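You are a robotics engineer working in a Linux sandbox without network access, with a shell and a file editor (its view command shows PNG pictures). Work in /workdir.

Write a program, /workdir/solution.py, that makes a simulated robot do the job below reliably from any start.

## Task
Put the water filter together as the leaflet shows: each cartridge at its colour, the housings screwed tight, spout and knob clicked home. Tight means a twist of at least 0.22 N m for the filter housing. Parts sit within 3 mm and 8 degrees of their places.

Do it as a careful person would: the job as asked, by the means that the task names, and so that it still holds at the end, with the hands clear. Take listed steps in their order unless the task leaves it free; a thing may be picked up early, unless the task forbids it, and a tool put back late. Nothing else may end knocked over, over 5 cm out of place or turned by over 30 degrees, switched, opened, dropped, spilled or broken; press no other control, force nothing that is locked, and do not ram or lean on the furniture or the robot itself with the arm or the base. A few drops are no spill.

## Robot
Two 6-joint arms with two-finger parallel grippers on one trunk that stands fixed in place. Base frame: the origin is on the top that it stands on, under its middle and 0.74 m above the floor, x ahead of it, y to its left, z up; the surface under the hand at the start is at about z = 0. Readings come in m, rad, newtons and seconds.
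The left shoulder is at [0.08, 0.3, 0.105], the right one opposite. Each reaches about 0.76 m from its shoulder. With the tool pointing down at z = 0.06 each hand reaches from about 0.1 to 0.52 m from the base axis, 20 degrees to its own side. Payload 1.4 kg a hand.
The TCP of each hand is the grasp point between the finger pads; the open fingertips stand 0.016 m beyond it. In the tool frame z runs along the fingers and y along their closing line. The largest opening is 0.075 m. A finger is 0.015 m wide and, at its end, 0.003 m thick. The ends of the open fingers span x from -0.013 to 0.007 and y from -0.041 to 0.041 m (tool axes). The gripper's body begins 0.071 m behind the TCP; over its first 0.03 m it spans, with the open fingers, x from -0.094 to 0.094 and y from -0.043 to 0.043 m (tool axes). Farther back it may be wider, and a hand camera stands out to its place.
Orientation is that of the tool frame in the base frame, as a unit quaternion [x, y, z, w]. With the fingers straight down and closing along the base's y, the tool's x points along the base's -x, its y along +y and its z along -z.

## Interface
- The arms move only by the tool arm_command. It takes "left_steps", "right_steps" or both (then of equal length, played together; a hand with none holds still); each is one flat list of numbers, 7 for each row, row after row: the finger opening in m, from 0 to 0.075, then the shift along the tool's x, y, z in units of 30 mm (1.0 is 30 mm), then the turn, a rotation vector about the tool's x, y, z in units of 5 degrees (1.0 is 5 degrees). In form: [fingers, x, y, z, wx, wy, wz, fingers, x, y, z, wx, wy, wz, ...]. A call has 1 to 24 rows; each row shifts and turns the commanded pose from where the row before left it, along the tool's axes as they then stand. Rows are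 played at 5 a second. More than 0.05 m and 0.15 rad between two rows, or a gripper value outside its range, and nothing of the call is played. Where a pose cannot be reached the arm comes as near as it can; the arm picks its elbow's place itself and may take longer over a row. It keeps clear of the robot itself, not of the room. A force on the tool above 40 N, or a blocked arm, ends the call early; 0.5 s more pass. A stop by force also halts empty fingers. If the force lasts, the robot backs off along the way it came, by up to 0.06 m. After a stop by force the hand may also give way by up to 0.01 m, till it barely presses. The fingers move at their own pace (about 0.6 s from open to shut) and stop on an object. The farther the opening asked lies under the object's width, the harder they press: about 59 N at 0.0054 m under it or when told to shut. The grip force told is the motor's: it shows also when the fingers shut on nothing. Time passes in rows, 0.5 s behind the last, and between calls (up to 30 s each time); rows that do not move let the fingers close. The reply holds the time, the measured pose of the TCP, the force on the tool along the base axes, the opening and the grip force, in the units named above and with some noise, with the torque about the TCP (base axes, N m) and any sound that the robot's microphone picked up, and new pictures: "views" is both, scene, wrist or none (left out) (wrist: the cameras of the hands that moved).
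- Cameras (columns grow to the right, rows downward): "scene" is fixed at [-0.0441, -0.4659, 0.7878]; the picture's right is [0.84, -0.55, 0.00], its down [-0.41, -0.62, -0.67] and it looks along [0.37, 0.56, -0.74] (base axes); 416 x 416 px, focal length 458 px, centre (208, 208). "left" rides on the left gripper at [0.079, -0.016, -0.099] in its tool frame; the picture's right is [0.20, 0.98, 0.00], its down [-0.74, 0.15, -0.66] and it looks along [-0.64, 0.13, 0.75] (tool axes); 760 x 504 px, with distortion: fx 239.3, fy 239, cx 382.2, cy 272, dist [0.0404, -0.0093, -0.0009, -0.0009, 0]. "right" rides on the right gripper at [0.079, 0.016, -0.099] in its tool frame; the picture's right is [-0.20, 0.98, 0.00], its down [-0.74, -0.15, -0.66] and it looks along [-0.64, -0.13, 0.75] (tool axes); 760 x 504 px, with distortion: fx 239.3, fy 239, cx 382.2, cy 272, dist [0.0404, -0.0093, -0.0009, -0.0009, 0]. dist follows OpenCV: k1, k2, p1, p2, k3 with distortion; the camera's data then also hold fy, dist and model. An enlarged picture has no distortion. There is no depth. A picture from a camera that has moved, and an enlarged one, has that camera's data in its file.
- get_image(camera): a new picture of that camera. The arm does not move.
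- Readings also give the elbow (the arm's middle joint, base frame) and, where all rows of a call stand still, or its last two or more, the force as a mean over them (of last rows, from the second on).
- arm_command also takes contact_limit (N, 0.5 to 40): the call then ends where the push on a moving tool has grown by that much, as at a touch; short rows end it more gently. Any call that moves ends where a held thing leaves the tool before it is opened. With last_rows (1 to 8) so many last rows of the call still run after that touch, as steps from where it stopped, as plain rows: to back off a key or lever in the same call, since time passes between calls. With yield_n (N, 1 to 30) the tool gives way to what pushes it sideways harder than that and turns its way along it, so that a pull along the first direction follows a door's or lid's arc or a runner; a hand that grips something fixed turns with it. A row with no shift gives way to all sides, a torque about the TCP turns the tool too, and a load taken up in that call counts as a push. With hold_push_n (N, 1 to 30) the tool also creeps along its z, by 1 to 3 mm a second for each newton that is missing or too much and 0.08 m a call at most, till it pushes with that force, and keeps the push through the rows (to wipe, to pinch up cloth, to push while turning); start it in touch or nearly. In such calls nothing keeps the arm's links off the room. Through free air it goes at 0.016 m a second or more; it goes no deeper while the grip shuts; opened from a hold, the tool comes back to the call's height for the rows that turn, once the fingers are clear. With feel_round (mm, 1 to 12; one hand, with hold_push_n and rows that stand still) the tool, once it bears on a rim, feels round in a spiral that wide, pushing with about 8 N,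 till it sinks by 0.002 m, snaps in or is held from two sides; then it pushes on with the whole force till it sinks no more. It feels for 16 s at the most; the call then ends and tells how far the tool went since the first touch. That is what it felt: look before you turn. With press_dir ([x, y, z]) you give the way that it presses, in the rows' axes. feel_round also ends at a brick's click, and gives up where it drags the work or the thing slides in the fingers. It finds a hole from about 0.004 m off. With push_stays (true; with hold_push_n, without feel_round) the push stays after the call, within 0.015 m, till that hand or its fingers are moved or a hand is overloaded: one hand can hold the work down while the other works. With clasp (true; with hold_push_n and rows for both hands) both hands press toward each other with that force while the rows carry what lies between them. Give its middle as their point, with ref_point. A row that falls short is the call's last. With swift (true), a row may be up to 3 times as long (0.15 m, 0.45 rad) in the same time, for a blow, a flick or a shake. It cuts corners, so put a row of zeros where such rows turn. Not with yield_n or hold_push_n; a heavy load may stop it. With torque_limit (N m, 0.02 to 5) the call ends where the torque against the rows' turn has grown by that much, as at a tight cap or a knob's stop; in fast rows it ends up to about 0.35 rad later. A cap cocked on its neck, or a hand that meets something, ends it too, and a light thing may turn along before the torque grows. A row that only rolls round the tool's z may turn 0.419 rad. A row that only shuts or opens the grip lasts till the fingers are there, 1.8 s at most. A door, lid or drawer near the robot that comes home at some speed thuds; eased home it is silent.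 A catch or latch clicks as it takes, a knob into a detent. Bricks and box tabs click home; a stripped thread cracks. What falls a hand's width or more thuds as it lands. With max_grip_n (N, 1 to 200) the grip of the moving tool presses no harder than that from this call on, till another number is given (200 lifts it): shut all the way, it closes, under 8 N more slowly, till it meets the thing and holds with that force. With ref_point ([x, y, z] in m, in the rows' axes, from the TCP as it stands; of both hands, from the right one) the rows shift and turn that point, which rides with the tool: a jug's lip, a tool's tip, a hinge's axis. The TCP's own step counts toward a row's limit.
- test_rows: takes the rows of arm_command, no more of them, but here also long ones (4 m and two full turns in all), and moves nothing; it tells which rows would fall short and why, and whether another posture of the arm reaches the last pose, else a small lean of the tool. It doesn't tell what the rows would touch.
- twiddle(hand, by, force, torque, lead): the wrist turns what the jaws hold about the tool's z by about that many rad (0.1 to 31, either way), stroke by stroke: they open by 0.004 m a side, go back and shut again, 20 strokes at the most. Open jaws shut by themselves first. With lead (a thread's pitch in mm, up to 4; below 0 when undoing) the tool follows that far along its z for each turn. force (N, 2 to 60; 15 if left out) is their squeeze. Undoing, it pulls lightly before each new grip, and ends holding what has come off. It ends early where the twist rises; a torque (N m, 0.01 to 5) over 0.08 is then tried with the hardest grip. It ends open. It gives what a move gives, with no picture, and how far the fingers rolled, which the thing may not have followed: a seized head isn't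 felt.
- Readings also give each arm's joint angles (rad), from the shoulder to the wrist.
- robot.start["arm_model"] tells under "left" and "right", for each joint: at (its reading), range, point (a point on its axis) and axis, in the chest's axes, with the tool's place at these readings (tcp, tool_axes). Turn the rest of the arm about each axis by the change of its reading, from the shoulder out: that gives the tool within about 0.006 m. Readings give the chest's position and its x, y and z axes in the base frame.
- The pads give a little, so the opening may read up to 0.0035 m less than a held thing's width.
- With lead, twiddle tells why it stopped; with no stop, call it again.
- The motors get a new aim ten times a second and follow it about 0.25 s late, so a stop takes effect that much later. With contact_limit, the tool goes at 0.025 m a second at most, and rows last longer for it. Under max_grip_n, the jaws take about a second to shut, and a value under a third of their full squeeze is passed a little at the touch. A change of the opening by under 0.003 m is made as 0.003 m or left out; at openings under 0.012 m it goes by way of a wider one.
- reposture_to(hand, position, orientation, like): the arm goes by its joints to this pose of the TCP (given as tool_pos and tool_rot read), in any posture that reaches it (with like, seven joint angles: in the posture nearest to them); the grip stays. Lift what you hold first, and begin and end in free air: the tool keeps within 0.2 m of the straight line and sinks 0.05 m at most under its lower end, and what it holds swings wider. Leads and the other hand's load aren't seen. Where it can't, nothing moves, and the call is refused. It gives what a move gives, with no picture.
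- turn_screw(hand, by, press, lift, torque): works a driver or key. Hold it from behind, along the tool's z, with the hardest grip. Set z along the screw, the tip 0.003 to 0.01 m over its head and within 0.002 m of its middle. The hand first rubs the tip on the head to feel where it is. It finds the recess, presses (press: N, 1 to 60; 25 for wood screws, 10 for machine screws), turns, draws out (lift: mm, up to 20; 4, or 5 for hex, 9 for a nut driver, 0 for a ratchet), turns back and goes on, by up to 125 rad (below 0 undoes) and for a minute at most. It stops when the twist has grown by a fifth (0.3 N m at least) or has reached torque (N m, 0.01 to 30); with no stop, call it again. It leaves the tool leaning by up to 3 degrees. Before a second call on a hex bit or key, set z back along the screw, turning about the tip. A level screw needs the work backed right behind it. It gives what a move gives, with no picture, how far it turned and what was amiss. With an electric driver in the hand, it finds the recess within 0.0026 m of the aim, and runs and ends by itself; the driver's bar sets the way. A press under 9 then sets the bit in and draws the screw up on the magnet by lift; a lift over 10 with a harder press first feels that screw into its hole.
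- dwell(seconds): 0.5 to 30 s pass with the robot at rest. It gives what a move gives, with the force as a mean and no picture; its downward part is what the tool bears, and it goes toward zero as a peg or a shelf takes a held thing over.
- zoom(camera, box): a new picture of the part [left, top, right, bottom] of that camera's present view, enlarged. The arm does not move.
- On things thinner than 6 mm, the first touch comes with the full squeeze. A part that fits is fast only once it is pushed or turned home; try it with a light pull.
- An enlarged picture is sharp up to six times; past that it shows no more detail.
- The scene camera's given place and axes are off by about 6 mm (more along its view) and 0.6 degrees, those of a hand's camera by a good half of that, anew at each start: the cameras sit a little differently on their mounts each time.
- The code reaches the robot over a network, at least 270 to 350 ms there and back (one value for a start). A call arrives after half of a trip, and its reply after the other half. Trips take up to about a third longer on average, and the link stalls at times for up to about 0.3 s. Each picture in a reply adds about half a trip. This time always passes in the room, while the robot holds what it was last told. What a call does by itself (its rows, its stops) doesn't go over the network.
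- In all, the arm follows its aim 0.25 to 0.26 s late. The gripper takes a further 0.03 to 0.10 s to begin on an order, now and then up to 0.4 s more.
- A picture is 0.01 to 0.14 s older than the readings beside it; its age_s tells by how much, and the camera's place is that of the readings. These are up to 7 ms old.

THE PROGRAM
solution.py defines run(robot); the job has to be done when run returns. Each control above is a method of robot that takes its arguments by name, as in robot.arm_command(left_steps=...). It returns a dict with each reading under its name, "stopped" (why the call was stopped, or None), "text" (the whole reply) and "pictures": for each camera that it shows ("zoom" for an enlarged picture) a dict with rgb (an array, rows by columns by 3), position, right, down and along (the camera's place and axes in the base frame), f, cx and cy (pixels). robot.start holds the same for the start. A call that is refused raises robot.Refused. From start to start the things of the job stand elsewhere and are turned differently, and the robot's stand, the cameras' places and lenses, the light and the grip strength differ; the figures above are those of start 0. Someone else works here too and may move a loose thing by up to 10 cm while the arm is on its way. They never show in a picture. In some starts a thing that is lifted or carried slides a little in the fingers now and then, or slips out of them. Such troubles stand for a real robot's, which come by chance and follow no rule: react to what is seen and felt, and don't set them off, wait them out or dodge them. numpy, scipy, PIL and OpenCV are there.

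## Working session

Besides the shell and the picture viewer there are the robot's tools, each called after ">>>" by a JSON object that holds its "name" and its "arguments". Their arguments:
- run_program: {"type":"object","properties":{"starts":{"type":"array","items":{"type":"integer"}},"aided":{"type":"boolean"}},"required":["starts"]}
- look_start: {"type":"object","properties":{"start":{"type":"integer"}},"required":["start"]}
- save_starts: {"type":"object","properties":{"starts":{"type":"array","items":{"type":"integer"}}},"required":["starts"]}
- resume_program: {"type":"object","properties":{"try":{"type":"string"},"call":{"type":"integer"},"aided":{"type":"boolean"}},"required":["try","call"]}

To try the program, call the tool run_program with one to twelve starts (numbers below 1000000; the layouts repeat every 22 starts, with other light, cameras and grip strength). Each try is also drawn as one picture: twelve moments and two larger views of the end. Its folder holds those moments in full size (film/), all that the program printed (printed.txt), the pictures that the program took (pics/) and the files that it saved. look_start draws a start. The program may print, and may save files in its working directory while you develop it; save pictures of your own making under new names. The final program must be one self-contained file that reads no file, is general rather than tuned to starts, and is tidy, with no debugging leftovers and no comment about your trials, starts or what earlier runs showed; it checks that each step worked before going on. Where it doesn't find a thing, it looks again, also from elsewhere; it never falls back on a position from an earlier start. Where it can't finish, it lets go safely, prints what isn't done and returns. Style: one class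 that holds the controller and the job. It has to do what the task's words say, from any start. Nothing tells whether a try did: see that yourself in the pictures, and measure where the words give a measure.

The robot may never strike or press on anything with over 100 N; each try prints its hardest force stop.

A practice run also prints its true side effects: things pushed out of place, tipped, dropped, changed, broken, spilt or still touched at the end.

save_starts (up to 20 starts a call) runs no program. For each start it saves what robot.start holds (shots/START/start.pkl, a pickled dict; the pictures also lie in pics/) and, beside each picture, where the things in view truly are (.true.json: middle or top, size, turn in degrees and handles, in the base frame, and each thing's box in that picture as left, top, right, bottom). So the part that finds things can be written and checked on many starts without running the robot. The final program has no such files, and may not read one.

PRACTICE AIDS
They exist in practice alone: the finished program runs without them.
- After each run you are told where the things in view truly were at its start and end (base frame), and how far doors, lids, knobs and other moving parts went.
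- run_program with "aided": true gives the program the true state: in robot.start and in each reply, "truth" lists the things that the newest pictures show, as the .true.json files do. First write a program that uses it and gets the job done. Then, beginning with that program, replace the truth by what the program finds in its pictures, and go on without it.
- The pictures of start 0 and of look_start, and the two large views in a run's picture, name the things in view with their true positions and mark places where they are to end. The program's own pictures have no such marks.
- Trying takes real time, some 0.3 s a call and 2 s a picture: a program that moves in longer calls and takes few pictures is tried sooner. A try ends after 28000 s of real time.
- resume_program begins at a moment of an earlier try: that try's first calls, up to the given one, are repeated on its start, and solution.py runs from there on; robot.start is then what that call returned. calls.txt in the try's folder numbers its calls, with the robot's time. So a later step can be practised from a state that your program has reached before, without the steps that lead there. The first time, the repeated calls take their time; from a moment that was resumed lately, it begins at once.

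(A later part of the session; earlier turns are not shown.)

View /workdir/pics/m.png

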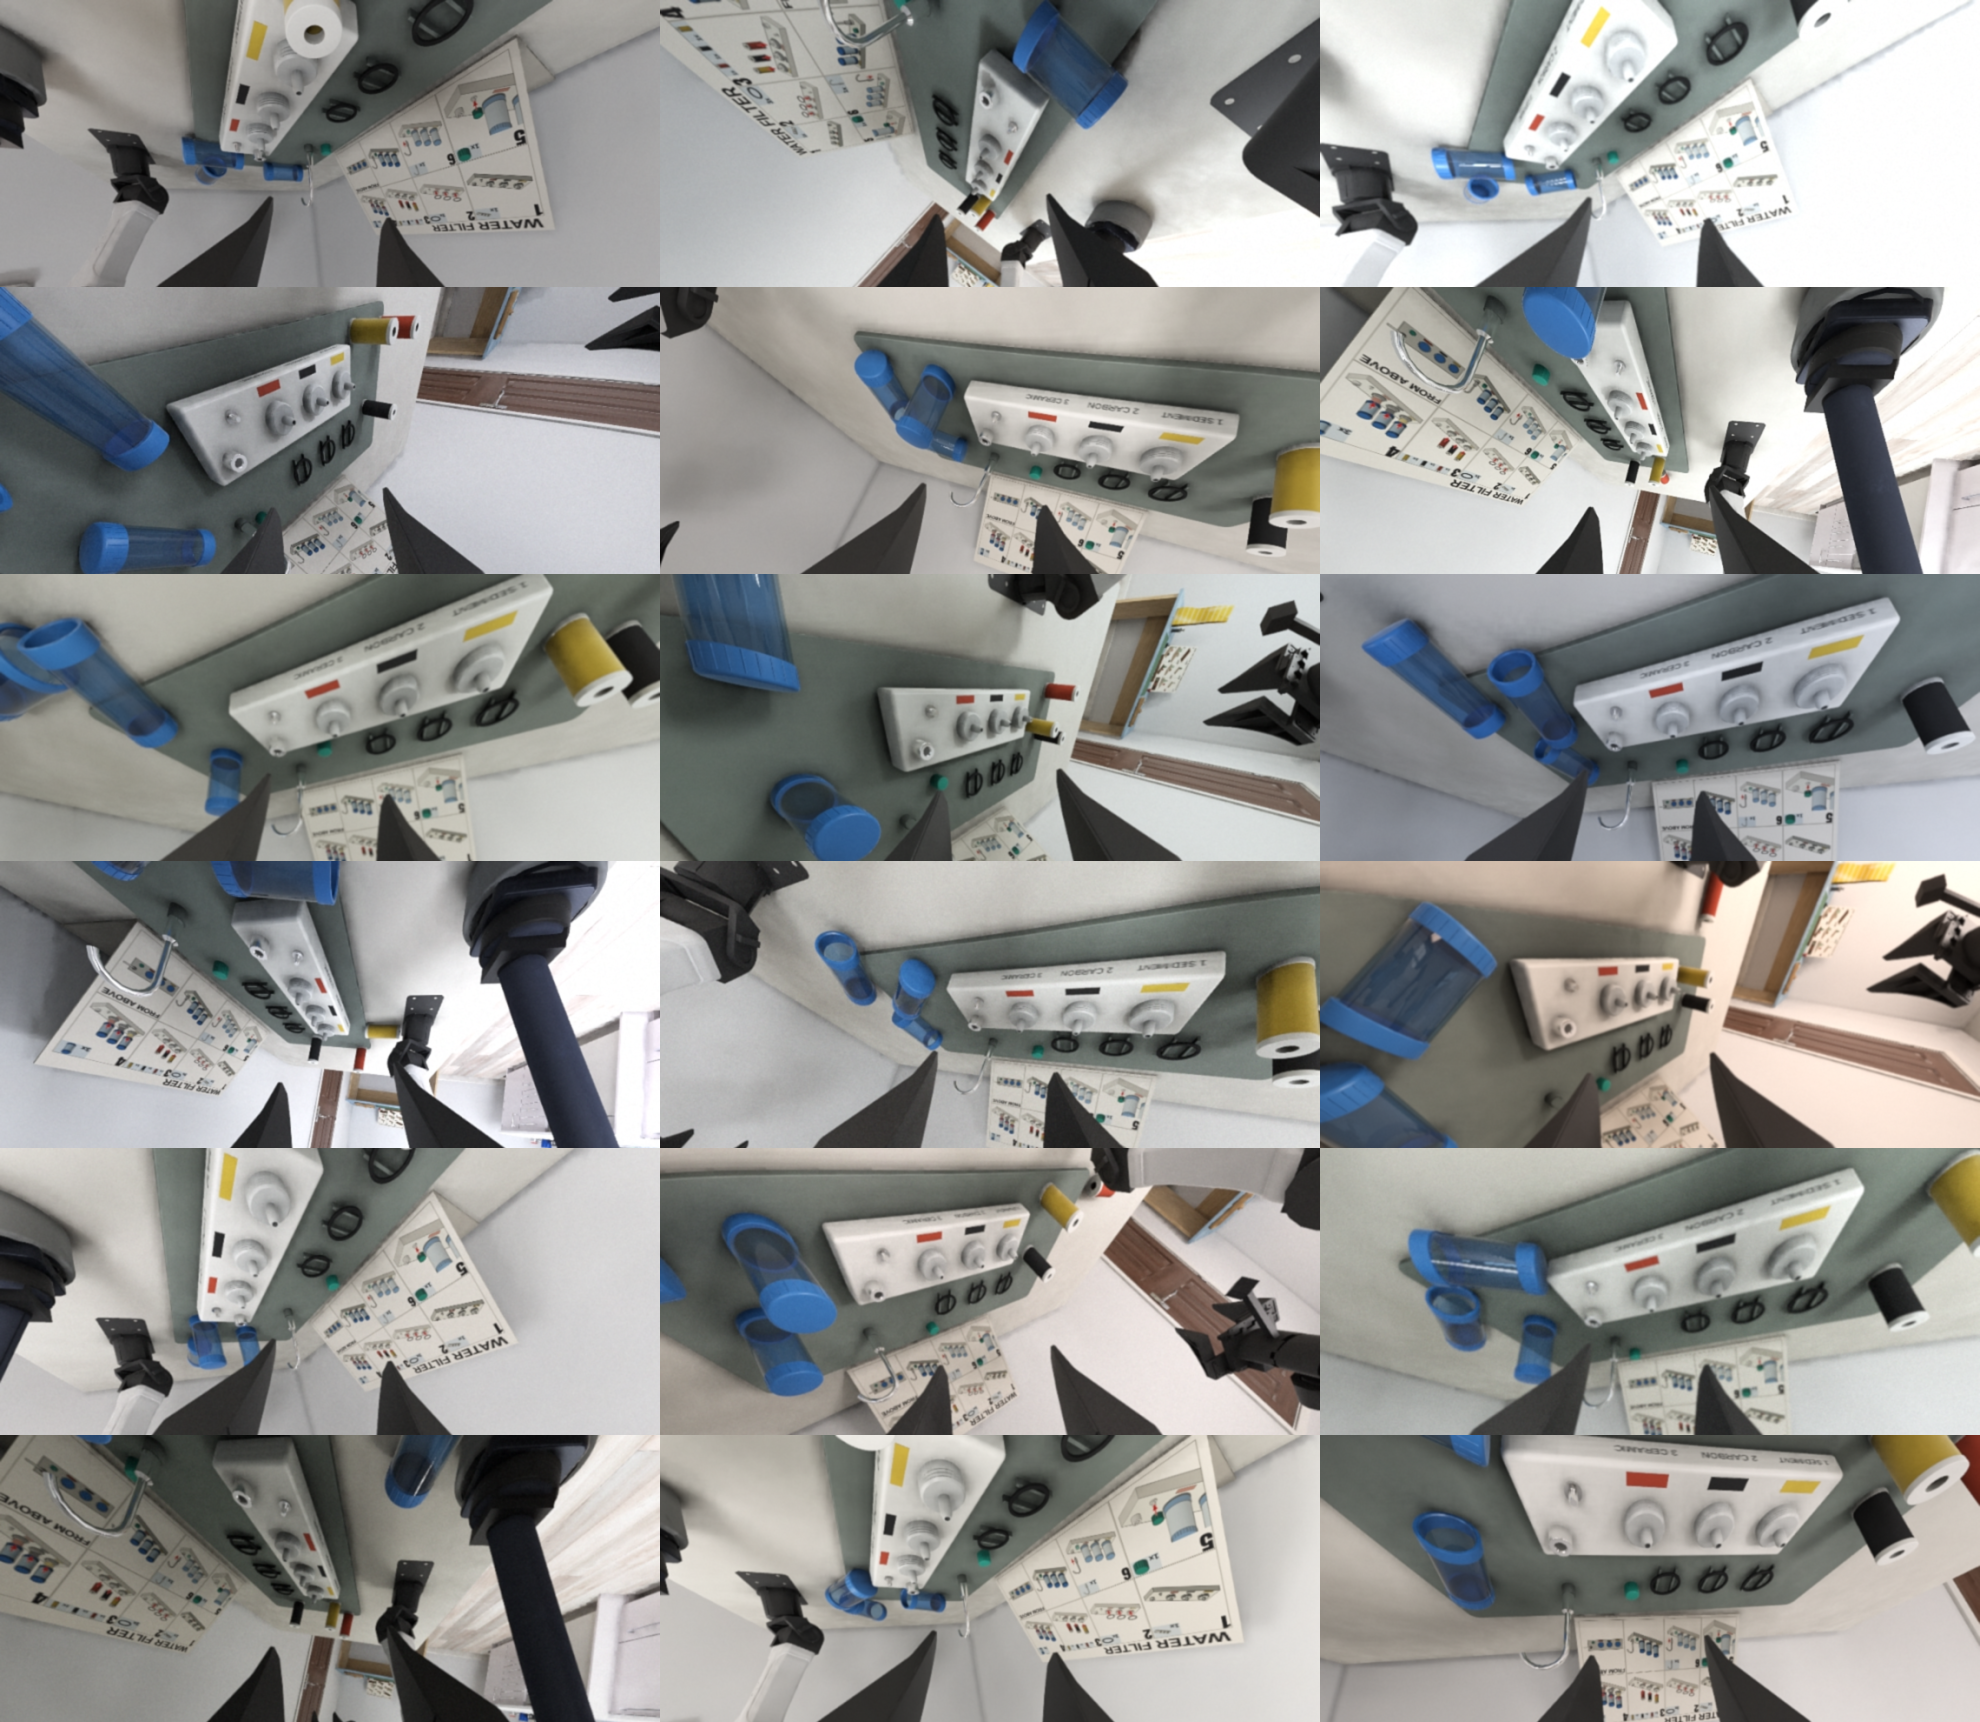

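```bash
cd /workdir/dev; ls; ls src; wc -l src/*; cat src/10_geometry.py src/20_arm.py
```

```text
__pycache__
build.py
cam.py
d0.py
d1.py
d2.py
d3.py
dv.py
ed.py
edges.py
ex.py
f0.py
f1.py
g0.py
g1.py
g2.py
k0.py
kin.py
main.py
mont.py
s0.py
src
t1.py
t1.txt
t2.py
t2.txt
t3.py
t3a.txt
t3b.txt
t4.py
t5.py
t6.py
tool.py
v0.py
v1.py
v2.py
10_geometry.py
20_arm.py
30_vision.py
40_product.py
60_motion.py
70_looking.py
80_hands.py
  123 src/10_geometry.py
  193 src/20_arm.py
  190 src/30_vision.py
  105 src/40_product.py
  202 src/60_motion.py
  157 src/70_looking.py
   52 src/80_hands.py
 1022 total
"""Puts the three-stage water filter together with two soft, roughly calibrated arms.

Places are kept in the frame of the filter base: origin on the table under its middle, y along it
toward the first stage, z up. The base is the landmark by which cameras and arms are calibrated.
Poses are 4x4 matrices; a part's frame lies in the middle of its lower end, z along its axis.
"""
import math
from types import SimpleNamespace as Record

import cv2
import numpy as np
from scipy.spatial.transform import Rotation

X, Y, Z = np.eye(3)
ORIGIN = np.zeros(3)


# ---------------------------------------------------------------- geometry

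def norm(v):
    return np.linalg.norm(v, axis=-1)


def unit(v):
    return v / np.maximum(norm(v), 1e-12)[..., None]


def dot(a, b):
    return np.sum(a * b, -1)


def turn(axis, angle=1.0):
    """Rotation matrices for the rotation vectors axis * angle."""
    v = np.asarray(axis) * np.asarray(angle)[..., None]
    size = norm(v)[..., None, None]
    k = np.cross(np.eye(3), unit(v)[..., None, :])
    return np.eye(3) + np.sin(size) * k + (1 - np.cos(size)) * (k @ k)


def frame(place=ORIGIN, axes=np.eye(3)):
    pose = np.zeros(np.broadcast_shapes(np.shape(place)[:-1], np.shape(axes)[:-2]) + (4, 4))
    pose[..., :3, :3], pose[..., :3, 3], pose[..., 3, 3] = axes, place, 1
    return pose


def inverse(pose):
    back = np.swapaxes(pose[..., :3, :3], -1, -2)
    return frame(-(back @ pose[..., :3, 3:])[..., 0], back)


def apply(pose, points):
    return np.asarray(points) @ np.swapaxes(pose[..., :3, :3], -1, -2) + pose[..., None, :3, 3]


def shifted(pose, by):
    return frame(pose[..., :3, 3] + by, pose[..., :3, :3])


def nudged(pose, step):
    """The pose shifted by step[:3] and turned about its own origin by step[3:]."""
    return frame(pose[:3, 3] + step[..., :3], turn(step[..., 3:]) @ pose[:3, :3])


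def step_between(a, b):
    return np.r_[b[:3, 3] - a[:3, 3], Rotation.from_matrix(b[:3, :3] @ a[:3, :3].T).as_rotvec()]


def aligned(a, b):
    """The shortest rotation that takes direction a to direction b."""
    axis = np.cross(a, b)
    return turn(unit(axis) if norm(axis) > 1e-9 else X, math.atan2(norm(axis), a @ b))


def grid(*ranges):
    return np.stack(np.meshgrid(*ranges, indexing='ij'), -1).reshape(-1, len(ranges))


def box(middle, half, axes=np.eye(3)):
    return Record(pose=frame(middle, axes), half=np.array(half, float), round=False)


def rod(a, b, radius):
    a, b = np.array(a, float), np.array(b, float)
    return Record(pose=frame((a + b) / 2, aligned(Z, unit(b - a))),
                  half=np.array([radius, radius, norm(b - a) / 2]), round=True)


def placed(pose, solids):
    return [Record(pose=pose @ s.pose, half=s.half, round=s.round) for s in solids]


def distance(points, solids):
    """Signed distance of each point from the nearest solid, 0.1 m at the most."""
    flat = points.reshape(-1, 3).astype(np.float32).T
    least = np.full(flat.shape[1], 0.1, np.float32)
    for solid in solids:
        to_solid = inverse(solid.pose).astype(np.float32)
        x, y, z = np.abs(to_solid[:3, :3] @ flat + to_solid[:3, 3:])
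        hx, hy, hz = solid.half.tolist()
        over = (np.sqrt(x * x + y * y) - hx, z - hz) if solid.round else (x - hx, y - hy, z - hz)
        outside = np.sqrt(sum(np.maximum(o, 0) ** 2 for o in over))
        least = np.minimum(least, np.where(outside > 0, outside, np.maximum.reduce(over)))
    return least.reshape(points.shape[:-1])


def hidden(eye, points, solids, margin=0.002):
    """Which points have a solid, grown by the margin, between them and the eye."""
    result = np.zeros(len(points), bool)
    for solid in solids:
        to_solid = inverse(solid.pose)
        start = apply(to_solid, eye[None])[0]
        ray = apply(to_solid, points) - start + 1e-12
        half = solid.half + margin
        cuts = np.stack([(-half - start) / ray, (half - start) / ray])
        enter = np.maximum(cuts.min(0).max(1), 0)
        leave = np.minimum(cuts.max(0).min(1), 1 - 3 * abs(margin) / norm(ray))
        hit = enter < leave
        if solid.round:
            nearest = np.clip(-(ray[:, :2] @ start[:2]) / dot(ray[:, :2], ray[:, :2]), enter, leave)
            hit &= norm(start[:2] + nearest[:, None] * ray[:, :2]) < half[0]
        result |= hit
    return result


# ---------------------------------------------------------------- the arms

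JOINT_AXES = np.array([Z, Y, Y, Y, Z, X])
JOINT_PLACES = np.array([(0, 0, 0), (0.02, 0, 0.105), (0, 0, 0.264), (0.245, 0, 0.06), (0.074, 0, 0), (0, 0, 0)])
FLANGE = frame((0.1663, 0, -0.044), turn(Y, math.pi / 2))
LOWEST = np.array([-2.0, -1.2, -1.5359, -1.5359, -1.5359, -2.0595])
HIGHEST = np.array([2.0, 2.0595, 1.2, 1.5359, 1.5359, 2.0595])
USUAL = np.array([0, 0.2, -0.2, 1.0, 0, 0])
FRICTION = np.array([3.3, 8, 10, 8, 7, 6]) / 1000           # rad by which each joint trails its aim
STIFFNESS = np.array([80, 80, 80, 10, 10, 10])              # N m per rad
BACKLASH = 0.003
LINK_MASSES = np.array([0, 1.4, 1.0, 0.45, 0.4, 0.7])
LINK_MIDDLES = np.array([(0, 0, 0, 1), (0, 0, 0.132, 1), (0.1225, 0, 0.03, 1), (0.037, 0, 0, 1),
                         (0.02, 0, 0, 1), (0.075, 0, -0.005, 1)])
WIDEST = 0.075
DOWN = turn(Y, math.pi)

# What makes an arm lie elsewhere than it reads: for each joint an offset, a gain, bending and play
# under gravity, and play against its motion; then shift and turn of the foot and of the camera.
ERROR_MEAN = np.r_[[0] * 6, 0, 6, -4, -10, -2, 0, [0] * 12, -2, [0] * 5, 0, 0, 0, 0, -15, 0, [0] * 6] / 1000
ERROR_SPREAD = np.r_[25, 25, 25, 30, 30, 30, [10] * 6, 3, 4, 4, 15, 15, 15, [4] * 6, 2, 1, 1, 1, 2, 2,
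                     15, 15, 5, 8, 9, 20, 0.7, 0.7, 0.7, 4, 4, 4] / 1000
JOINT_SCATTER = 0.002                                       # rad left unexplained by that model

# A finger's sections in the tool frame (mm): z, its far edge in x, its thickness. Its near face is x = 7.
FINGER = np.array([(16, -4, 3), (9, -10.5, 4.2), (0, -18.5, 5.8), (-11, -28, 7.7), (-20, -36, 11),
                   (-34, -49, 17), (-46, -65, 22), (-56, -96, 28), (-70, -96, 29)])
# The edges of a finger that its own camera sees as the outline (mm).
FINGER_OUTER = np.array([(6.9, 2.8, 15.9), (6.9, 5.7, -0.1), (7.1, 7.5, -11), (7.3, 10.8, -19.6),
                         (7.3, 15.4, -30.5), (7.4, 21.1, -44.2), (6.2, 25, -51.2)])
FINGER_INNER = np.array([(-3.2, 0.2, 17.1), (-10.5, 0.2, 9.2), (-18, 0.2, 0.7), (-34.2, 1.3, -17.7),
                         (-49.9, 2.3, -35.4)])


def links(q):
    """Frames of the six links and of the tool, seen from the arm's foot."""
    joints = frame(JOINT_PLACES, turn(JOINT_AXES, q))
    frames = [joints[..., 0, :, :]]
    for i in range(1, 6):
        frames.append(frames[-1] @ joints[..., i, :, :])
    return np.stack(frames + [frames[-1] @ FLANGE], -3)


def joint_angles(tool):
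    """Angles that give the tool this pose seen from the foot, and how far the elbow is still bent."""
    hand = tool @ inverse(FLANGE)
    wrist = hand[..., :3, 3]
    swing = np.arctan2(wrist[..., 1], wrist[..., 0])
    axes = turn(Z, -swing) @ hand[..., :3, :3]
    pitch = (np.arctan2(-axes[..., 2, 0], axes[..., 0, 0]) + math.pi / 2) % math.tau - math.pi / 2
    out = norm(wrist[..., :2]) - 0.02 - 0.074 * np.cos(pitch)
    up = wrist[..., 2] - 0.105 + 0.074 * np.sin(pitch)
    upper, fore, span = 0.264, math.hypot(0.245, 0.06), np.hypot(out, up)
    above = np.arccos(np.clip((upper ** 2 + span ** 2 - fore ** 2) / (2 * upper * span), -1, 1))
    below = np.arccos(np.clip((fore ** 2 + span ** 2 - upper ** 2) / (2 * fore * span), -1, 1))
    shoulder = math.pi / 2 - np.arctan2(up, out) - above
    forearm = math.atan2(0.06, 0.245) - np.arctan2(up, out) + below
    q = [swing, shoulder, forearm - shoulder, pitch - forearm, np.arcsin(np.clip(axes[..., 1, 0], -1, 1)),
         np.arctan2(-axes[..., 1, 2], axes[..., 1, 1])]
    return np.stack(q, -1), above + below


def new_arm(name):
    side = 1 if name == 'left' else -1
    right, down = unit(np.array([0.2032 * side, 0.9791, -0.0003])), np.array([-0.7386, 0.1532 * side, -0.6565])
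    along = unit(np.cross(right, down))
    mount = frame((0.079, -0.0163 * side, -0.099), np.c_[right, np.cross(along, right), along])
    foot = frame((0.06, 0.3 * side, 0))
    return Record(name=name, side=side, told_foot=foot, told_mount=mount, foot=foot, mount=mount,
                  errors=ERROR_MEAN.copy(), doubt=np.diag(ERROR_SPREAD ** 2), sightings=[],
                  local=np.zeros(6), local_q=USUAL, q=None, lag=np.zeros(6), way=np.zeros(6),
                  opening=WIDEST, width=WIDEST, held=None, in_hand=None)


def error_terms(q, way):
    frames = links(q)[..., :6, :, :]
    moments = (frames @ LINK_MIDDLES[:, :, None])[..., :3, 0] * LINK_MASSES[:, None]
    borne = np.cumsum(LINK_MASSES[::-1])[::-1]
    lever = np.cumsum(moments[..., ::-1, :], -2)[..., ::-1, :] - borne[:, None] * frames[..., :3, 3]
    load = dot((frames[..., :3, :3] @ JOINT_AXES[:, :, None])[..., 0], np.cross(lever, -9.81 * Z))
    return np.stack([np.ones_like(q), q - USUAL, load, np.tanh(load / 0.05), way + 0 * q], -2)


def angle_errors(arm, q, way, local=True):
    errors = np.sum(error_terms(q, way) * arm.errors[:30].reshape(5, 6), -2)
    return errors + local * arm.local * np.exp(-8 * norm(q - arm.local_q) ** 2)[..., None]


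def true_foot(arm):
    return nudged(arm.foot, arm.errors[30:36])


def true_links(arm, q=None, way=None, local=True):
    """Where the links and the tool truly are at these readings."""
    q, way = arm.q if q is None else q, arm.way if way is None else way
    return true_foot(arm) @ links(q + angle_errors(arm, q, way, local))


def tool_pose(arm, q=None):
    return true_links(arm, q)[..., 6, :, :]


def readings_for(arm, tool, way=None):
    """The readings at which the tool truly has this pose, and the room (rad) left to the limits."""
    true, bend = joint_angles(inverse(true_foot(arm)) @ tool)
    q = true
    for _ in range(2):
        q = true - angle_errors(arm, q, arm.way if way is None else way)
    return q, np.minimum(np.minimum(q - LOWEST, HIGHEST - q).min(-1), bend / 2 - 0.15)


def camera_model(arm, q, way, local=False):
    """The hand camera's pose, and how it changes with the arm's errors and with its joints."""
    frames = true_links(arm, q, way, local)
    camera = frames[6] @ nudged(arm.mount, arm.errors[36:])

    def turning(axes, about):
        return np.vstack([np.cross(axes, camera[:3, 3] - about).T, axes.T])

    by_joint = turning((frames[:6, :3, :3] @ JOINT_AXES[:, :, None])[..., 0], frames[:6, :3, 3])
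    by_error = np.hstack([by_joint * term for term in error_terms(q, way)]
                         + [np.eye(6)[:, :3], turning(np.eye(3), true_foot(arm)[:3, 3]),
                            np.kron(np.eye(2), frames[6, :3, :3])])
    return camera, by_error, by_joint


def model_scatter(by_joint):
    return by_joint @ by_joint.T * JOINT_SCATTER ** 2 + np.diag([0.0003] * 3 + [0.001] * 3) ** 2


def calibrate(arm):
    """Fits the arm's errors to all its sightings of the base; the last one also corrects it locally."""
    if not arm.sightings:
        return
    for _ in range(2):
        weight = np.diag(ERROR_SPREAD ** -2.0)
        pull = weight @ (ERROR_MEAN - arm.errors)
        for seen in arm.sightings:
            camera, by_error, by_joint = camera_model(arm, seen.q, seen.way)
            soften = np.linalg.inv(np.eye(6) + seen.weight @ model_scatter(by_joint))
            miss = step_between(camera, seen.pose)
            known = soften @ seen.weight
            trust = 1.0 if seen is arm.sightings[-1] else 1 / (1 + miss @ known @ miss / 40)
            weight += trust * by_error.T @ known @ by_error
            pull += trust * by_error.T @ (known @ miss + soften @ seen.pull)
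        arm.doubt = np.linalg.inv(weight)
        arm.errors = arm.errors + arm.doubt @ pull
    seen = arm.sightings[-1]
    camera, _, by_joint = camera_model(arm, seen.q, seen.way)
    weight = by_joint.T @ seen.weight @ by_joint + np.eye(6) / (1.5 * JOINT_SCATTER) ** 2
    arm.local = np.linalg.solve(weight, by_joint.T @ (seen.weight @ step_between(camera, seen.pose) + seen.pull))
    arm.local_q = seen.q


def finger_points(opening):
    """Points (m) on the skin of the two fingers, one array for each."""
    points = [(x, y, z) for z, far, thick in FINGER for y in (0.03 * (16 - z), thick)
              for x in np.linspace(far, 7, 2 + int((7 - far) / (10 if z > -30 else 22)))]
    return [(np.array(points) / 1000 + Y * opening / 2) * [1, side, 1] for side in (1, -1)]


def hand_balls(arm, opening):
    """The hand as balls (x, y, z, radius) in the tool frame."""
    lens = np.array([0.088, -0.018 * arm.side, -0.111])
    balls = [(*p, 0) for finger in finger_points(opening) for p in finger]
    balls += [(x, y, -0.078, 0.016) for x in np.linspace(-0.082, -0.005, 5) for y in (-0.033, -0.011, 0.011, 0.033)]
    balls += [(-0.044, 0, z, 0.034) for z in (-0.11, -0.135)] + [(*lens, 0.022)]
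    balls += [(*p, 0.013) for p in np.linspace((-0.005, 0, -0.122), lens, 5)[:-1]]
    return np.array(balls)


def link_balls(frames):
    """Upper arm, forearm and wrist as balls of 0.048 m."""
    shoulder, elbow, fore_end, wrist = (frames[..., i, :3, 3] for i in (1, 2, 3, 4))
    spans = [(shoulder, elbow, (0.45, 0.7, 1)), (elbow, fore_end, (0.25, 0.5, 0.75, 1)), (fore_end, wrist, (0.5, 1))]
    return np.stack([a + (b - a) * share for a, b, shares in spans for share in shares], -2)


def arm_solids(arm, q=None):
    frames = true_links(arm, q)
    joints = frames[1:5, :3, 3]
    reach = arm.width / 2 + 0.029
    hand = [box((-0.044, 0, -0.07), (0.052, reach, 0.022)), rod((-0.044, 0, -0.09), (-0.044, 0, -0.2), 0.04),
            box((-0.018, 0, -0.016), (0.028, reach - 0.012, 0.033)), box((0.05, 0, -0.114), (0.055, 0.032, 0.018))]
    return [rod(a - 0.04 * unit(b - a), b + 0.04 * unit(b - a), 0.05) for a, b in zip(joints, joints[1:])] \
        + placed(frames[6], hand)


def tool_axes(heading, tilt):
    """Fingers down, their tips leaning by the tilt toward the heading, the camera on the other side."""
    return turn(Z, heading) @ turn(Y, -np.asarray(tilt)) @ DOWN
```

```bash
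cd /workdir/dev; cat src/30_vision.py src/40_product.py
```

```text
# ---------------------------------------------------------------- pictures

# Weights of red, green and blue whose sum falls from the inside of an edge to its outside.
LIGHT = np.ones(3) / 3
INK = -np.array([0, 0.3, 0.7])


def new_view(picture):
    left, _, right = np.linalg.svd(np.c_[picture['right'], picture['down'], picture['along']])
    return Record(image=cv2.GaussianBlur(picture['rgb'].astype(np.float32), (0, 0), 0.6),
                  pose=frame(picture['position'], left @ right), bend=picture.get('dist'),
                  focal=np.array([picture['f'], picture.get('fy', picture['f'])]),
                  centre=np.array([picture['cx'], picture['cy']]) - 0.5,
                  free=np.ones(picture['rgb'].shape[:2], np.uint8), solids=[], arm=None)


def project(view, points):
    """Pixels of the points; those far to the side or behind land outside the picture."""
    local = (points - view.pose[:3, 3]) @ view.pose[:3, :3]
    depth = np.maximum(local[..., 2], 0.25 * norm(local[..., :2]) + 1e-9)
    x, y = local[..., 0] / depth, local[..., 1] / depth
    if view.bend is not None:
        k1, k2, p1, p2, _ = view.bend
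        r2 = np.minimum(x * x + y * y, 4.5)
        scale = 1 + r2 * (k1 + r2 * k2)
        x, y = x * scale + 2 * p1 * x * y + p2 * (r2 + 2 * x * x), y * scale + p1 * (r2 + 2 * y * y) + 2 * p2 * x * y
    return np.stack([x, y], -1) * view.focal + view.centre


def sample(image, pixels, how=cv2.INTER_LINEAR):
    """The image's values at the pixels, zero outside it."""
    flat = pixels.reshape(-1, 2).astype(np.float32)
    rows = np.resize(flat, (len(flat) // 1024 + 1, 1024, 2))
    values = cv2.remap(image, rows, None, how).reshape((-1,) + image.shape[2:])
    return values[:len(flat)].reshape(pixels.shape[:-1] + image.shape[2:])


def mask_hand(view, tool, opening):
    """Marks what the camera's own hand covers."""
    palm = grid((-0.1, -0.04, 0.009), np.linspace(-1, 1, 7) * (opening / 2 + 0.031), (-0.061, -0.09))
    for piece in finger_points(opening) + [palm]:
        pixels = np.clip(project(view, apply(tool, piece)), -5000, 5000).astype(np.int32)
        cv2.fillConvexPoly(view.free, cv2.convexHull(pixels), 0)
    view.free = cv2.erode(view.free, np.ones((7, 7), np.uint8))


def in_sight(view, points, solids=()):
    return (sample(view.free, project(view, points), cv2.INTER_NEAREST) > 0) \
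        & ~hidden(view.pose[:3, 3], points, view.solids + list(solids))


def edge_rows(points, tangents, outward, colour, keep=True):
    """Edge points as rows: place, direction, the way out of the thing, colour weights."""
    rows = np.hstack(np.broadcast_arrays(points, tangents, outward, colour))
    return rows[np.broadcast_to(keep, len(rows))]


def line(a, b, count, outward, colour, keep=True):
    shares = (np.arange(count)[:, None] + 0.5) / count
    return edge_rows(a + shares * (b - a), unit(b - a), outward, colour, keep)


def spokes(count):
    angles = np.arange(count) * math.tau / count
    return np.c_[np.cos(angles), np.sin(angles), 0 * angles]


def circle(middle, radius, count, colour, keep=True):
    out = spokes(count)
    return edge_rows(middle + radius * out, np.cross(Z, out), out, colour, keep)


def grazing(a, b, radius, eye, side):
    """The normal with which a ray from the eye grazes a rod, on the side that is given."""
    along = unit(b - a)
    to_eye = eye - a - along * ((eye - a) @ along)
    across = unit(np.cross(along, to_eye))
    share = min(radius / norm(to_eye), 1.0)
    return unit(to_eye) * share + across * math.copysign(math.sqrt(1 - share ** 2), across @ side)


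def slab_outline(slab, rounding, corner, eye, spacing, colour):
    """The outline of an upright box with rounded edges, without its corners."""
    rows = []
    for across, along in ((X, Y), (Y, X)):
        half = along * (slab.half @ along - corner)
        for face in (across, -across):
            for lid in (Z, -Z):
                middle = slab.pose[:3, 3] + (face + lid) * (slab.half - rounding)
                out = grazing(middle - half, middle + half, rounding, eye, face + lid)
                rows.append(line(middle - half + rounding * out, middle + half + rounding * out,
                                 int(2 * norm(half) / spacing), out, colour, out @ face >= 0 and out @ lid >= 0))
    return np.vstack(rows)


def moved(pose, edges):
    axes = pose[:3, :3].T
    return np.hstack([apply(pose, edges[:, :3]), edges[:, 3:6] @ axes, edges[:, 6:9] @ axes, edges[:, 9:]])


def trace(view, edges, reach):
    """Seeks each edge point across its edge, within reach pixels.

    Gives by how many pixels the edge lies off, how that changes with the point's place, and
    whether an edge was there.
    """
    pixels = project(view, edges[:, :3])
    slopes = (project(view, edges[:, None, :3] + 1e-5 * np.eye(3)) - pixels[:, None]) / 1e-5
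    along = unit(np.einsum('nk,nkj->nj', edges[:, 3:6], slopes))
    across = along[:, ::-1] * [1, -1]
    across *= np.where(np.einsum('nk,nkj,nj->n', edges[:, 6:9], slopes, across) < 0, -1, 1)[:, None]
    offsets = np.arange(-reach - 1.5, reach + 1.6, 0.5)
    profile = sum(dot(sample(view.image, (pixels + k * along)[:, None] + offsets[:, None] * across[:, None]),
                      edges[:, None, 9:]) for k in (-1, 0, 1)) / 3
    fall = profile[:, :-4] - profile[:, 4:]
    offsets = offsets[3:-3]
    peak = (fall[:, 1:-1] >= fall[:, :-2]) & (fall[:, 1:-1] > fall[:, 2:])
    merit = np.where(peak, fall[:, 1:-1] / (abs(profile[:, 3:-3]) + 25), 0) / (1 + 0.5 * (offsets / reach) ** 2)
    best = np.argmax(merit >= 0.6 * merit.max(1, keepdims=True), 1)
    rows = np.arange(len(best))
    before, at, after = (fall[rows, best + i] for i in range(3))
    off = offsets[best] + 0.25 * np.clip((before - after) / np.minimum(before - 2 * at + after, -1e-6), -1, 1)
    return off, np.einsum('nkj,nj->nk', slopes, across), peak[rows, best] & (at > 10)


def fit_pose(pose, prior, doubt, evidence, reaches, sign=1):
    """Lays edges on pictures by moving a thing (sign 1) or the camera (sign -1).

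    evidence(pose, reach) lists views with the edges that they should show. The prior pose and its
    covariance hold what the pictures leave open.
    """
    prior_weight = np.linalg.inv(doubt)
    for reach in reaches:
        offs, slopes, expected = [np.zeros(0)], [np.zeros((0, 6))], 0
        for view, edges in evidence(pose, reach):
            if len(edges):
                off, slope, found = trace(view, edges, reach)
                offs.append(off[found])
                slopes.append(sign * np.hstack([slope, np.cross(edges[:, :3] - pose[:3, 3], slope)])[found])
                expected += len(edges)
        off, slope = np.concatenate(offs), np.vstack(slopes)
        step, home = np.zeros(6), step_between(pose, prior)
        for scale in (reach, reach / 2, reach / 4, reach / 4):
            trust = 1 / (1 + ((off - slope @ step) / scale) ** 2) / max(0.8, reach / 3) ** 2
            weight = slope.T @ (trust[:, None] * slope)
            step = np.linalg.solve(weight + prior_weight, slope.T @ (trust * off) + prior_weight @ home)
        pose = nudged(pose, step)
    left = off - slope @ step
    good = int(np.sum(abs(left) < reaches[-1] / 2))
    return Record(pose=pose, weight=weight, pull=slope.T @ (trust * left), good=good,
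                  share=good / max(expected, 1), doubt=np.linalg.inv(weight + prior_weight))


def best_move(view, edges, moves, width):
    """Of these rigid moves, the one that lays the edges on the most contrast, width pixels to each side."""
    rays = edges[:, :3] - view.pose[:3, 3]
    out = unit(np.cross(rays, edges[:, 3:6]))
    out *= (np.sign(dot(out, edges[:, 6:9])) * width * norm(rays) / view.focal[0])[:, None]
    scores = []
    for batch in np.array_split(moves, len(moves) // 1000 + 1):
        pixels = [project(view, apply(batch, edges[:, :3] + side * out)) for side in (-1, 1)]
        inner, outer = (dot(sample(view.image, p), edges[:, 9:]) for p in pixels)
        free = sample(view.free, pixels[0], cv2.INTER_NEAREST) * sample(view.free, pixels[1], cv2.INTER_NEAREST)
        scores.append(np.sum(np.clip(inner - outer, -30, 50) * free, 1))
    return moves[np.argmax(np.concatenate(scores))]


def fit_mount(arm, views):
    """Finds the camera's true place on the hand from the outline of the open fingers."""
    view = Record(**{**vars(views[0]), 'image': np.mean([v.image for v in views], 0), 'pose': arm.told_mount,
                     'free': np.ones_like(views[0].free)})
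    rows = []
    for mirror in ([1, 1, 1], [1, -1, 1]):
        outer, inner = ((corners / 1000 + Y * WIDEST / 2) * mirror for corners in (FINGER_OUTER, FINGER_INNER))
        rows += [line(a, b, 5, Y * mirror, -LIGHT) for a, b in zip(outer, outer[1:])]
        rows += [line(a, b, 4, -Y * mirror, -LIGHT) for a, b in zip(inner, inner[1:])]
        rows.append(line(outer[0] - 0.0026 * Y * mirror, outer[0], 1, Z, -LIGHT))
    edges, axes = np.vstack(rows), arm.told_mount[:3, :3]
    across = np.arange(-0.012, 0.0121, 0.0015)
    move = best_move(view, edges, frame(grid(across, across, np.arange(-0.022, 0.0221, 0.002)) @ axes.T), 3)

    def evidence(pose, _):
        view.pose = pose
        return [(view, edges)]

    spread = np.kron(np.eye(2), axes) * [0.003, 0.003, 0.006, 0.003, 0.003, 0.003]
    return fit_pose(inverse(move) @ arm.told_mount, arm.told_mount, spread @ spread.T, evidence,
                    (6, 4, 3, 2, 1.5), -1)


# ---------------------------------------------------------------- the filter and its parts

BASE_TOP, BOARD_TOP = 0.0455, 0.01
BASE = box((0, 0, (BOARD_TOP + BASE_TOP) / 2), (0.05, 0.165, (BASE_TOP - BOARD_TOP) / 2))
BOARD = box((0.0743, -0.0003, BOARD_TOP / 2), (0.165, 0.36, BOARD_TOP / 2))
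TABLE = box((0, 0, -0.5), (2, 2, 0.5))
# The hands stay over the work: off the leaflet that leans behind the board, and off whatever is beyond.
SURROUNDINGS = [box((0.443, 0, 0.072), (0.1, 0.31, 0.2), turn(Y, 0.52)), box((0.92, 0, 0), (0.5, 2, 2)),
                box((0, 1.19, 0), (2, 0.5, 2)), box((0, -1.19, 0), (2, 0.5, 2))]
NECKS = np.array([(0, y, BASE_TOP) for y in (0.12, 0.038, -0.044)])
LABELS = NECKS - 0.0387 * X
NECK_TOP, SPIGOT_TOP = 0.0615, 0.08
STEM, STEM_TOP = np.array([-0.026, -0.114, BASE_TOP]), 0.06
SOCKET, SOCKET_TOP = np.array([0.02, -0.138, BASE_TOP]), 0.063
HOLDER, HOLDER_TOP = np.array([0.15, -0.16, BOARD_TOP]), 0.028
RAIL_TOP = 0.019
RAILS = [box((0.135, y + side, 0.0145), (0.031, 0.002, 0.0045)) for y in (0.195, 0.103, 0.011) for side in (-0.0135, 0.0135)]


def post(foot, top, radius):
    return rod(foot, (foot[0], foot[1], top), radius)


FITTINGS = [post(neck, top, radius) for neck in NECKS for top, radius in ((NECK_TOP, 0.022), (SPIGOT_TOP, 0.006))] \
    + [post(STEM, STEM_TOP, 0.004), post(SOCKET, SOCKET_TOP, 0.012), post(HOLDER, HOLDER_TOP, 0.011)] + RAILS

HUES = {'yellow': np.array([0.5, 0.5, -1]), 'red': np.array([1, -0.5, -0.5]), 'black': -LIGHT,
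        'blue': np.array([-1, 0, 1]), 'teal': np.array([-1, 0.7, 0.3])}
SPOUT_LINE = np.array([(0, 0, z) for z in np.arange(0.056, 0.112, 0.008)]
                      + [(0.032 - 0.032 * math.cos(a), 0, 0.1165 + 0.032 * math.sin(a)) for a in np.linspace(0, 2.9, 12)])


def round_kind(name, radius, length, **details):
    skin = [(*(radius * out + z * Z), 0) for z in np.linspace(0, length, 2 + int(length / 0.02)) for out in spokes(12)]
    return Record(name=name, radius=radius, length=length, solids=[rod(ORIGIN, length * Z, radius)],
                  skin=np.array(skin), **details)


# Grips: heights on the part's axis, tilts of the tool against it (degrees), how far beyond the TCP
# the part is pinched, and the squeeze. Rise: how far above its seat a part is clear of what it goes on.
SEAL = round_kind('seal', 0.028, 0.004, heights=(0.002,), tilts=(0, 10, 20), pinch=0.010, squeeze=3, rise=0.038)
CARTRIDGE = round_kind('cartridge', 0.018, 0.09, heights=(0.076, 0.06, 0.045), tilts=range(-60, 61, 15),
                       pinch=0.002, squeeze=30, rise=0.022)
HOUSING = round_kind('housing', 0.027, 0.112, heights=(0.1, 0.075, 0.056), tilts=range(-60, 61, 15),
                     pinch=0.002, squeeze=30, rise=0.108)
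KNOB = round_kind('knob', 0.013, 0.022, heights=(0.013,), tilts=range(-45, 46, 15), pinch=0.008, squeeze=40, rise=0.016)
SPOUT = Record(name='spout', radius=0.009, length=0.153, heights=(0.036,), tilts=(45, 60), pinch=0.002, squeeze=200,
               rise=0.021, solids=[rod(ORIGIN, 0.05 * Z, 0.009), rod(0.05 * Z, SPOUT_LINE[7], 0.0045)]
               + [rod(a, b, 0.0055) for a, b in zip(SPOUT_LINE[7::2], SPOUT_LINE[8::2] * 2 - SPOUT_LINE[7::2])],
               skin=np.array([(0, 0, z, 0.009) for z in (0.009, 0.022, 0.035, 0.048)] + [(*p, 0.006) for p in SPOUT_LINE]))


def band_edges(eye, radius, ends, colour, capped=(False, False), count=10):
    """The outline of a coloured stretch of a round part. An end that is not capped shows its near rim only."""
    low, high = ends[0] * Z, ends[1] * Z
    sides = [grazing(low, high, radius, eye, sign * np.cross(Z, eye)) for sign in (1, -1)]
    rows = [line(low + radius * out, high + radius * out, count, out, colour, norm(eye[:2]) > 1.2 * radius) for out in sides]
    for end, way, cap in zip((low, high), (-Z, Z), capped):
        rim = circle(end, radius, 32, colour)
        facing = dot(rim[:, 6:9], unit(eye - rim[:, :3]))
        if cap and (eye - end) @ way > 0:
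            rim = rim[facing < 0]
            rim[:, 6:9] += way
        else:
            rim = rim[facing > 0.12]
            rim[:, 6:9] = way
        rows.append(rim)
    return np.vstack(rows)


def part_edges(part, eye):
    """The edges that the part shows to an eye, both in the part's frame."""
    kind, colour = part.kind, HUES.get(part.colour)
    if kind is SEAL:
        near, far = (0.004, 0) if eye[2] > 0 else (0, 0.004)
        hole = circle(ORIGIN, 0.023, 32, colour)
        hole[:, 2] = np.where(dot(hole[:, 6:9], eye - hole[:, :3]) > 0, near, far)
        hole[:, 6:9] *= -1
        return np.vstack([band_edges(eye, 0.028, (0, 0.004), colour, (True, True), 1), hole])
    if kind is CARTRIDGE:
        bores = [circle(z * Z, 0.0065, 12, -LIGHT, way * unit(eye - z * Z)[2] > 0.35) for z, way in ((0, -1), (0.09, 1))]
        return np.vstack([band_edges(eye, 0.0177, (0.008, 0.082), colour, count=16)] + bores)
    if kind is HOUSING:
        cap = band_edges(eye, 0.0268, (0.092, 0.1115), colour, (False, True), 4)
        collar = band_edges(eye, 0.0268, (0, 0.014), colour, (True, False), 3)
        rows = np.vstack([cap, collar])
        rows[(rows[:, 2] > 0.013) & (rows[:, 2] < 0.093) & (abs(rows[:, 8]) == 1), 9:] = (-1, 0, 0.5)
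        tube = band_edges(eye, 0.0257, (0.02, 0.086), colour, count=12)
        return np.vstack([rows, tube[abs(tube[:, 5]) > 0.5]])
    return band_edges(eye, 0.013, (0.0003, 0.0212), colour, (True, True), 5)


def station_edges(eye, rough=False):
    """Edges of base, board and labels. A rough search leaves out the edge that the leaflet stands near."""
    board = slab_outline(BOARD, 0.003, 0.025, eye, 0.016, -LIGHT)
    rows = [slab_outline(BASE, 0.0059, 0.008, eye, 0.008, LIGHT), board[~(rough & (board[:, 0] > 0.225))]]
    for neck, label in zip(NECKS, LABELS):
        for side in (1, -1):
            long_side, short_side = label + side * 0.0054 * X, label + side * 0.0199 * Y
            rows.append(line(long_side - 0.017 * Y, long_side + 0.017 * Y, 8, side * X, INK))
            rows.append(line(short_side - 0.004 * X, short_side + 0.004 * X, 4, side * Y, INK))
        rows.append(circle(neck + (SPIGOT_TOP - BASE_TOP) * Z, 0.003, 8, -LIGHT))
    return np.vstack(rows)
```

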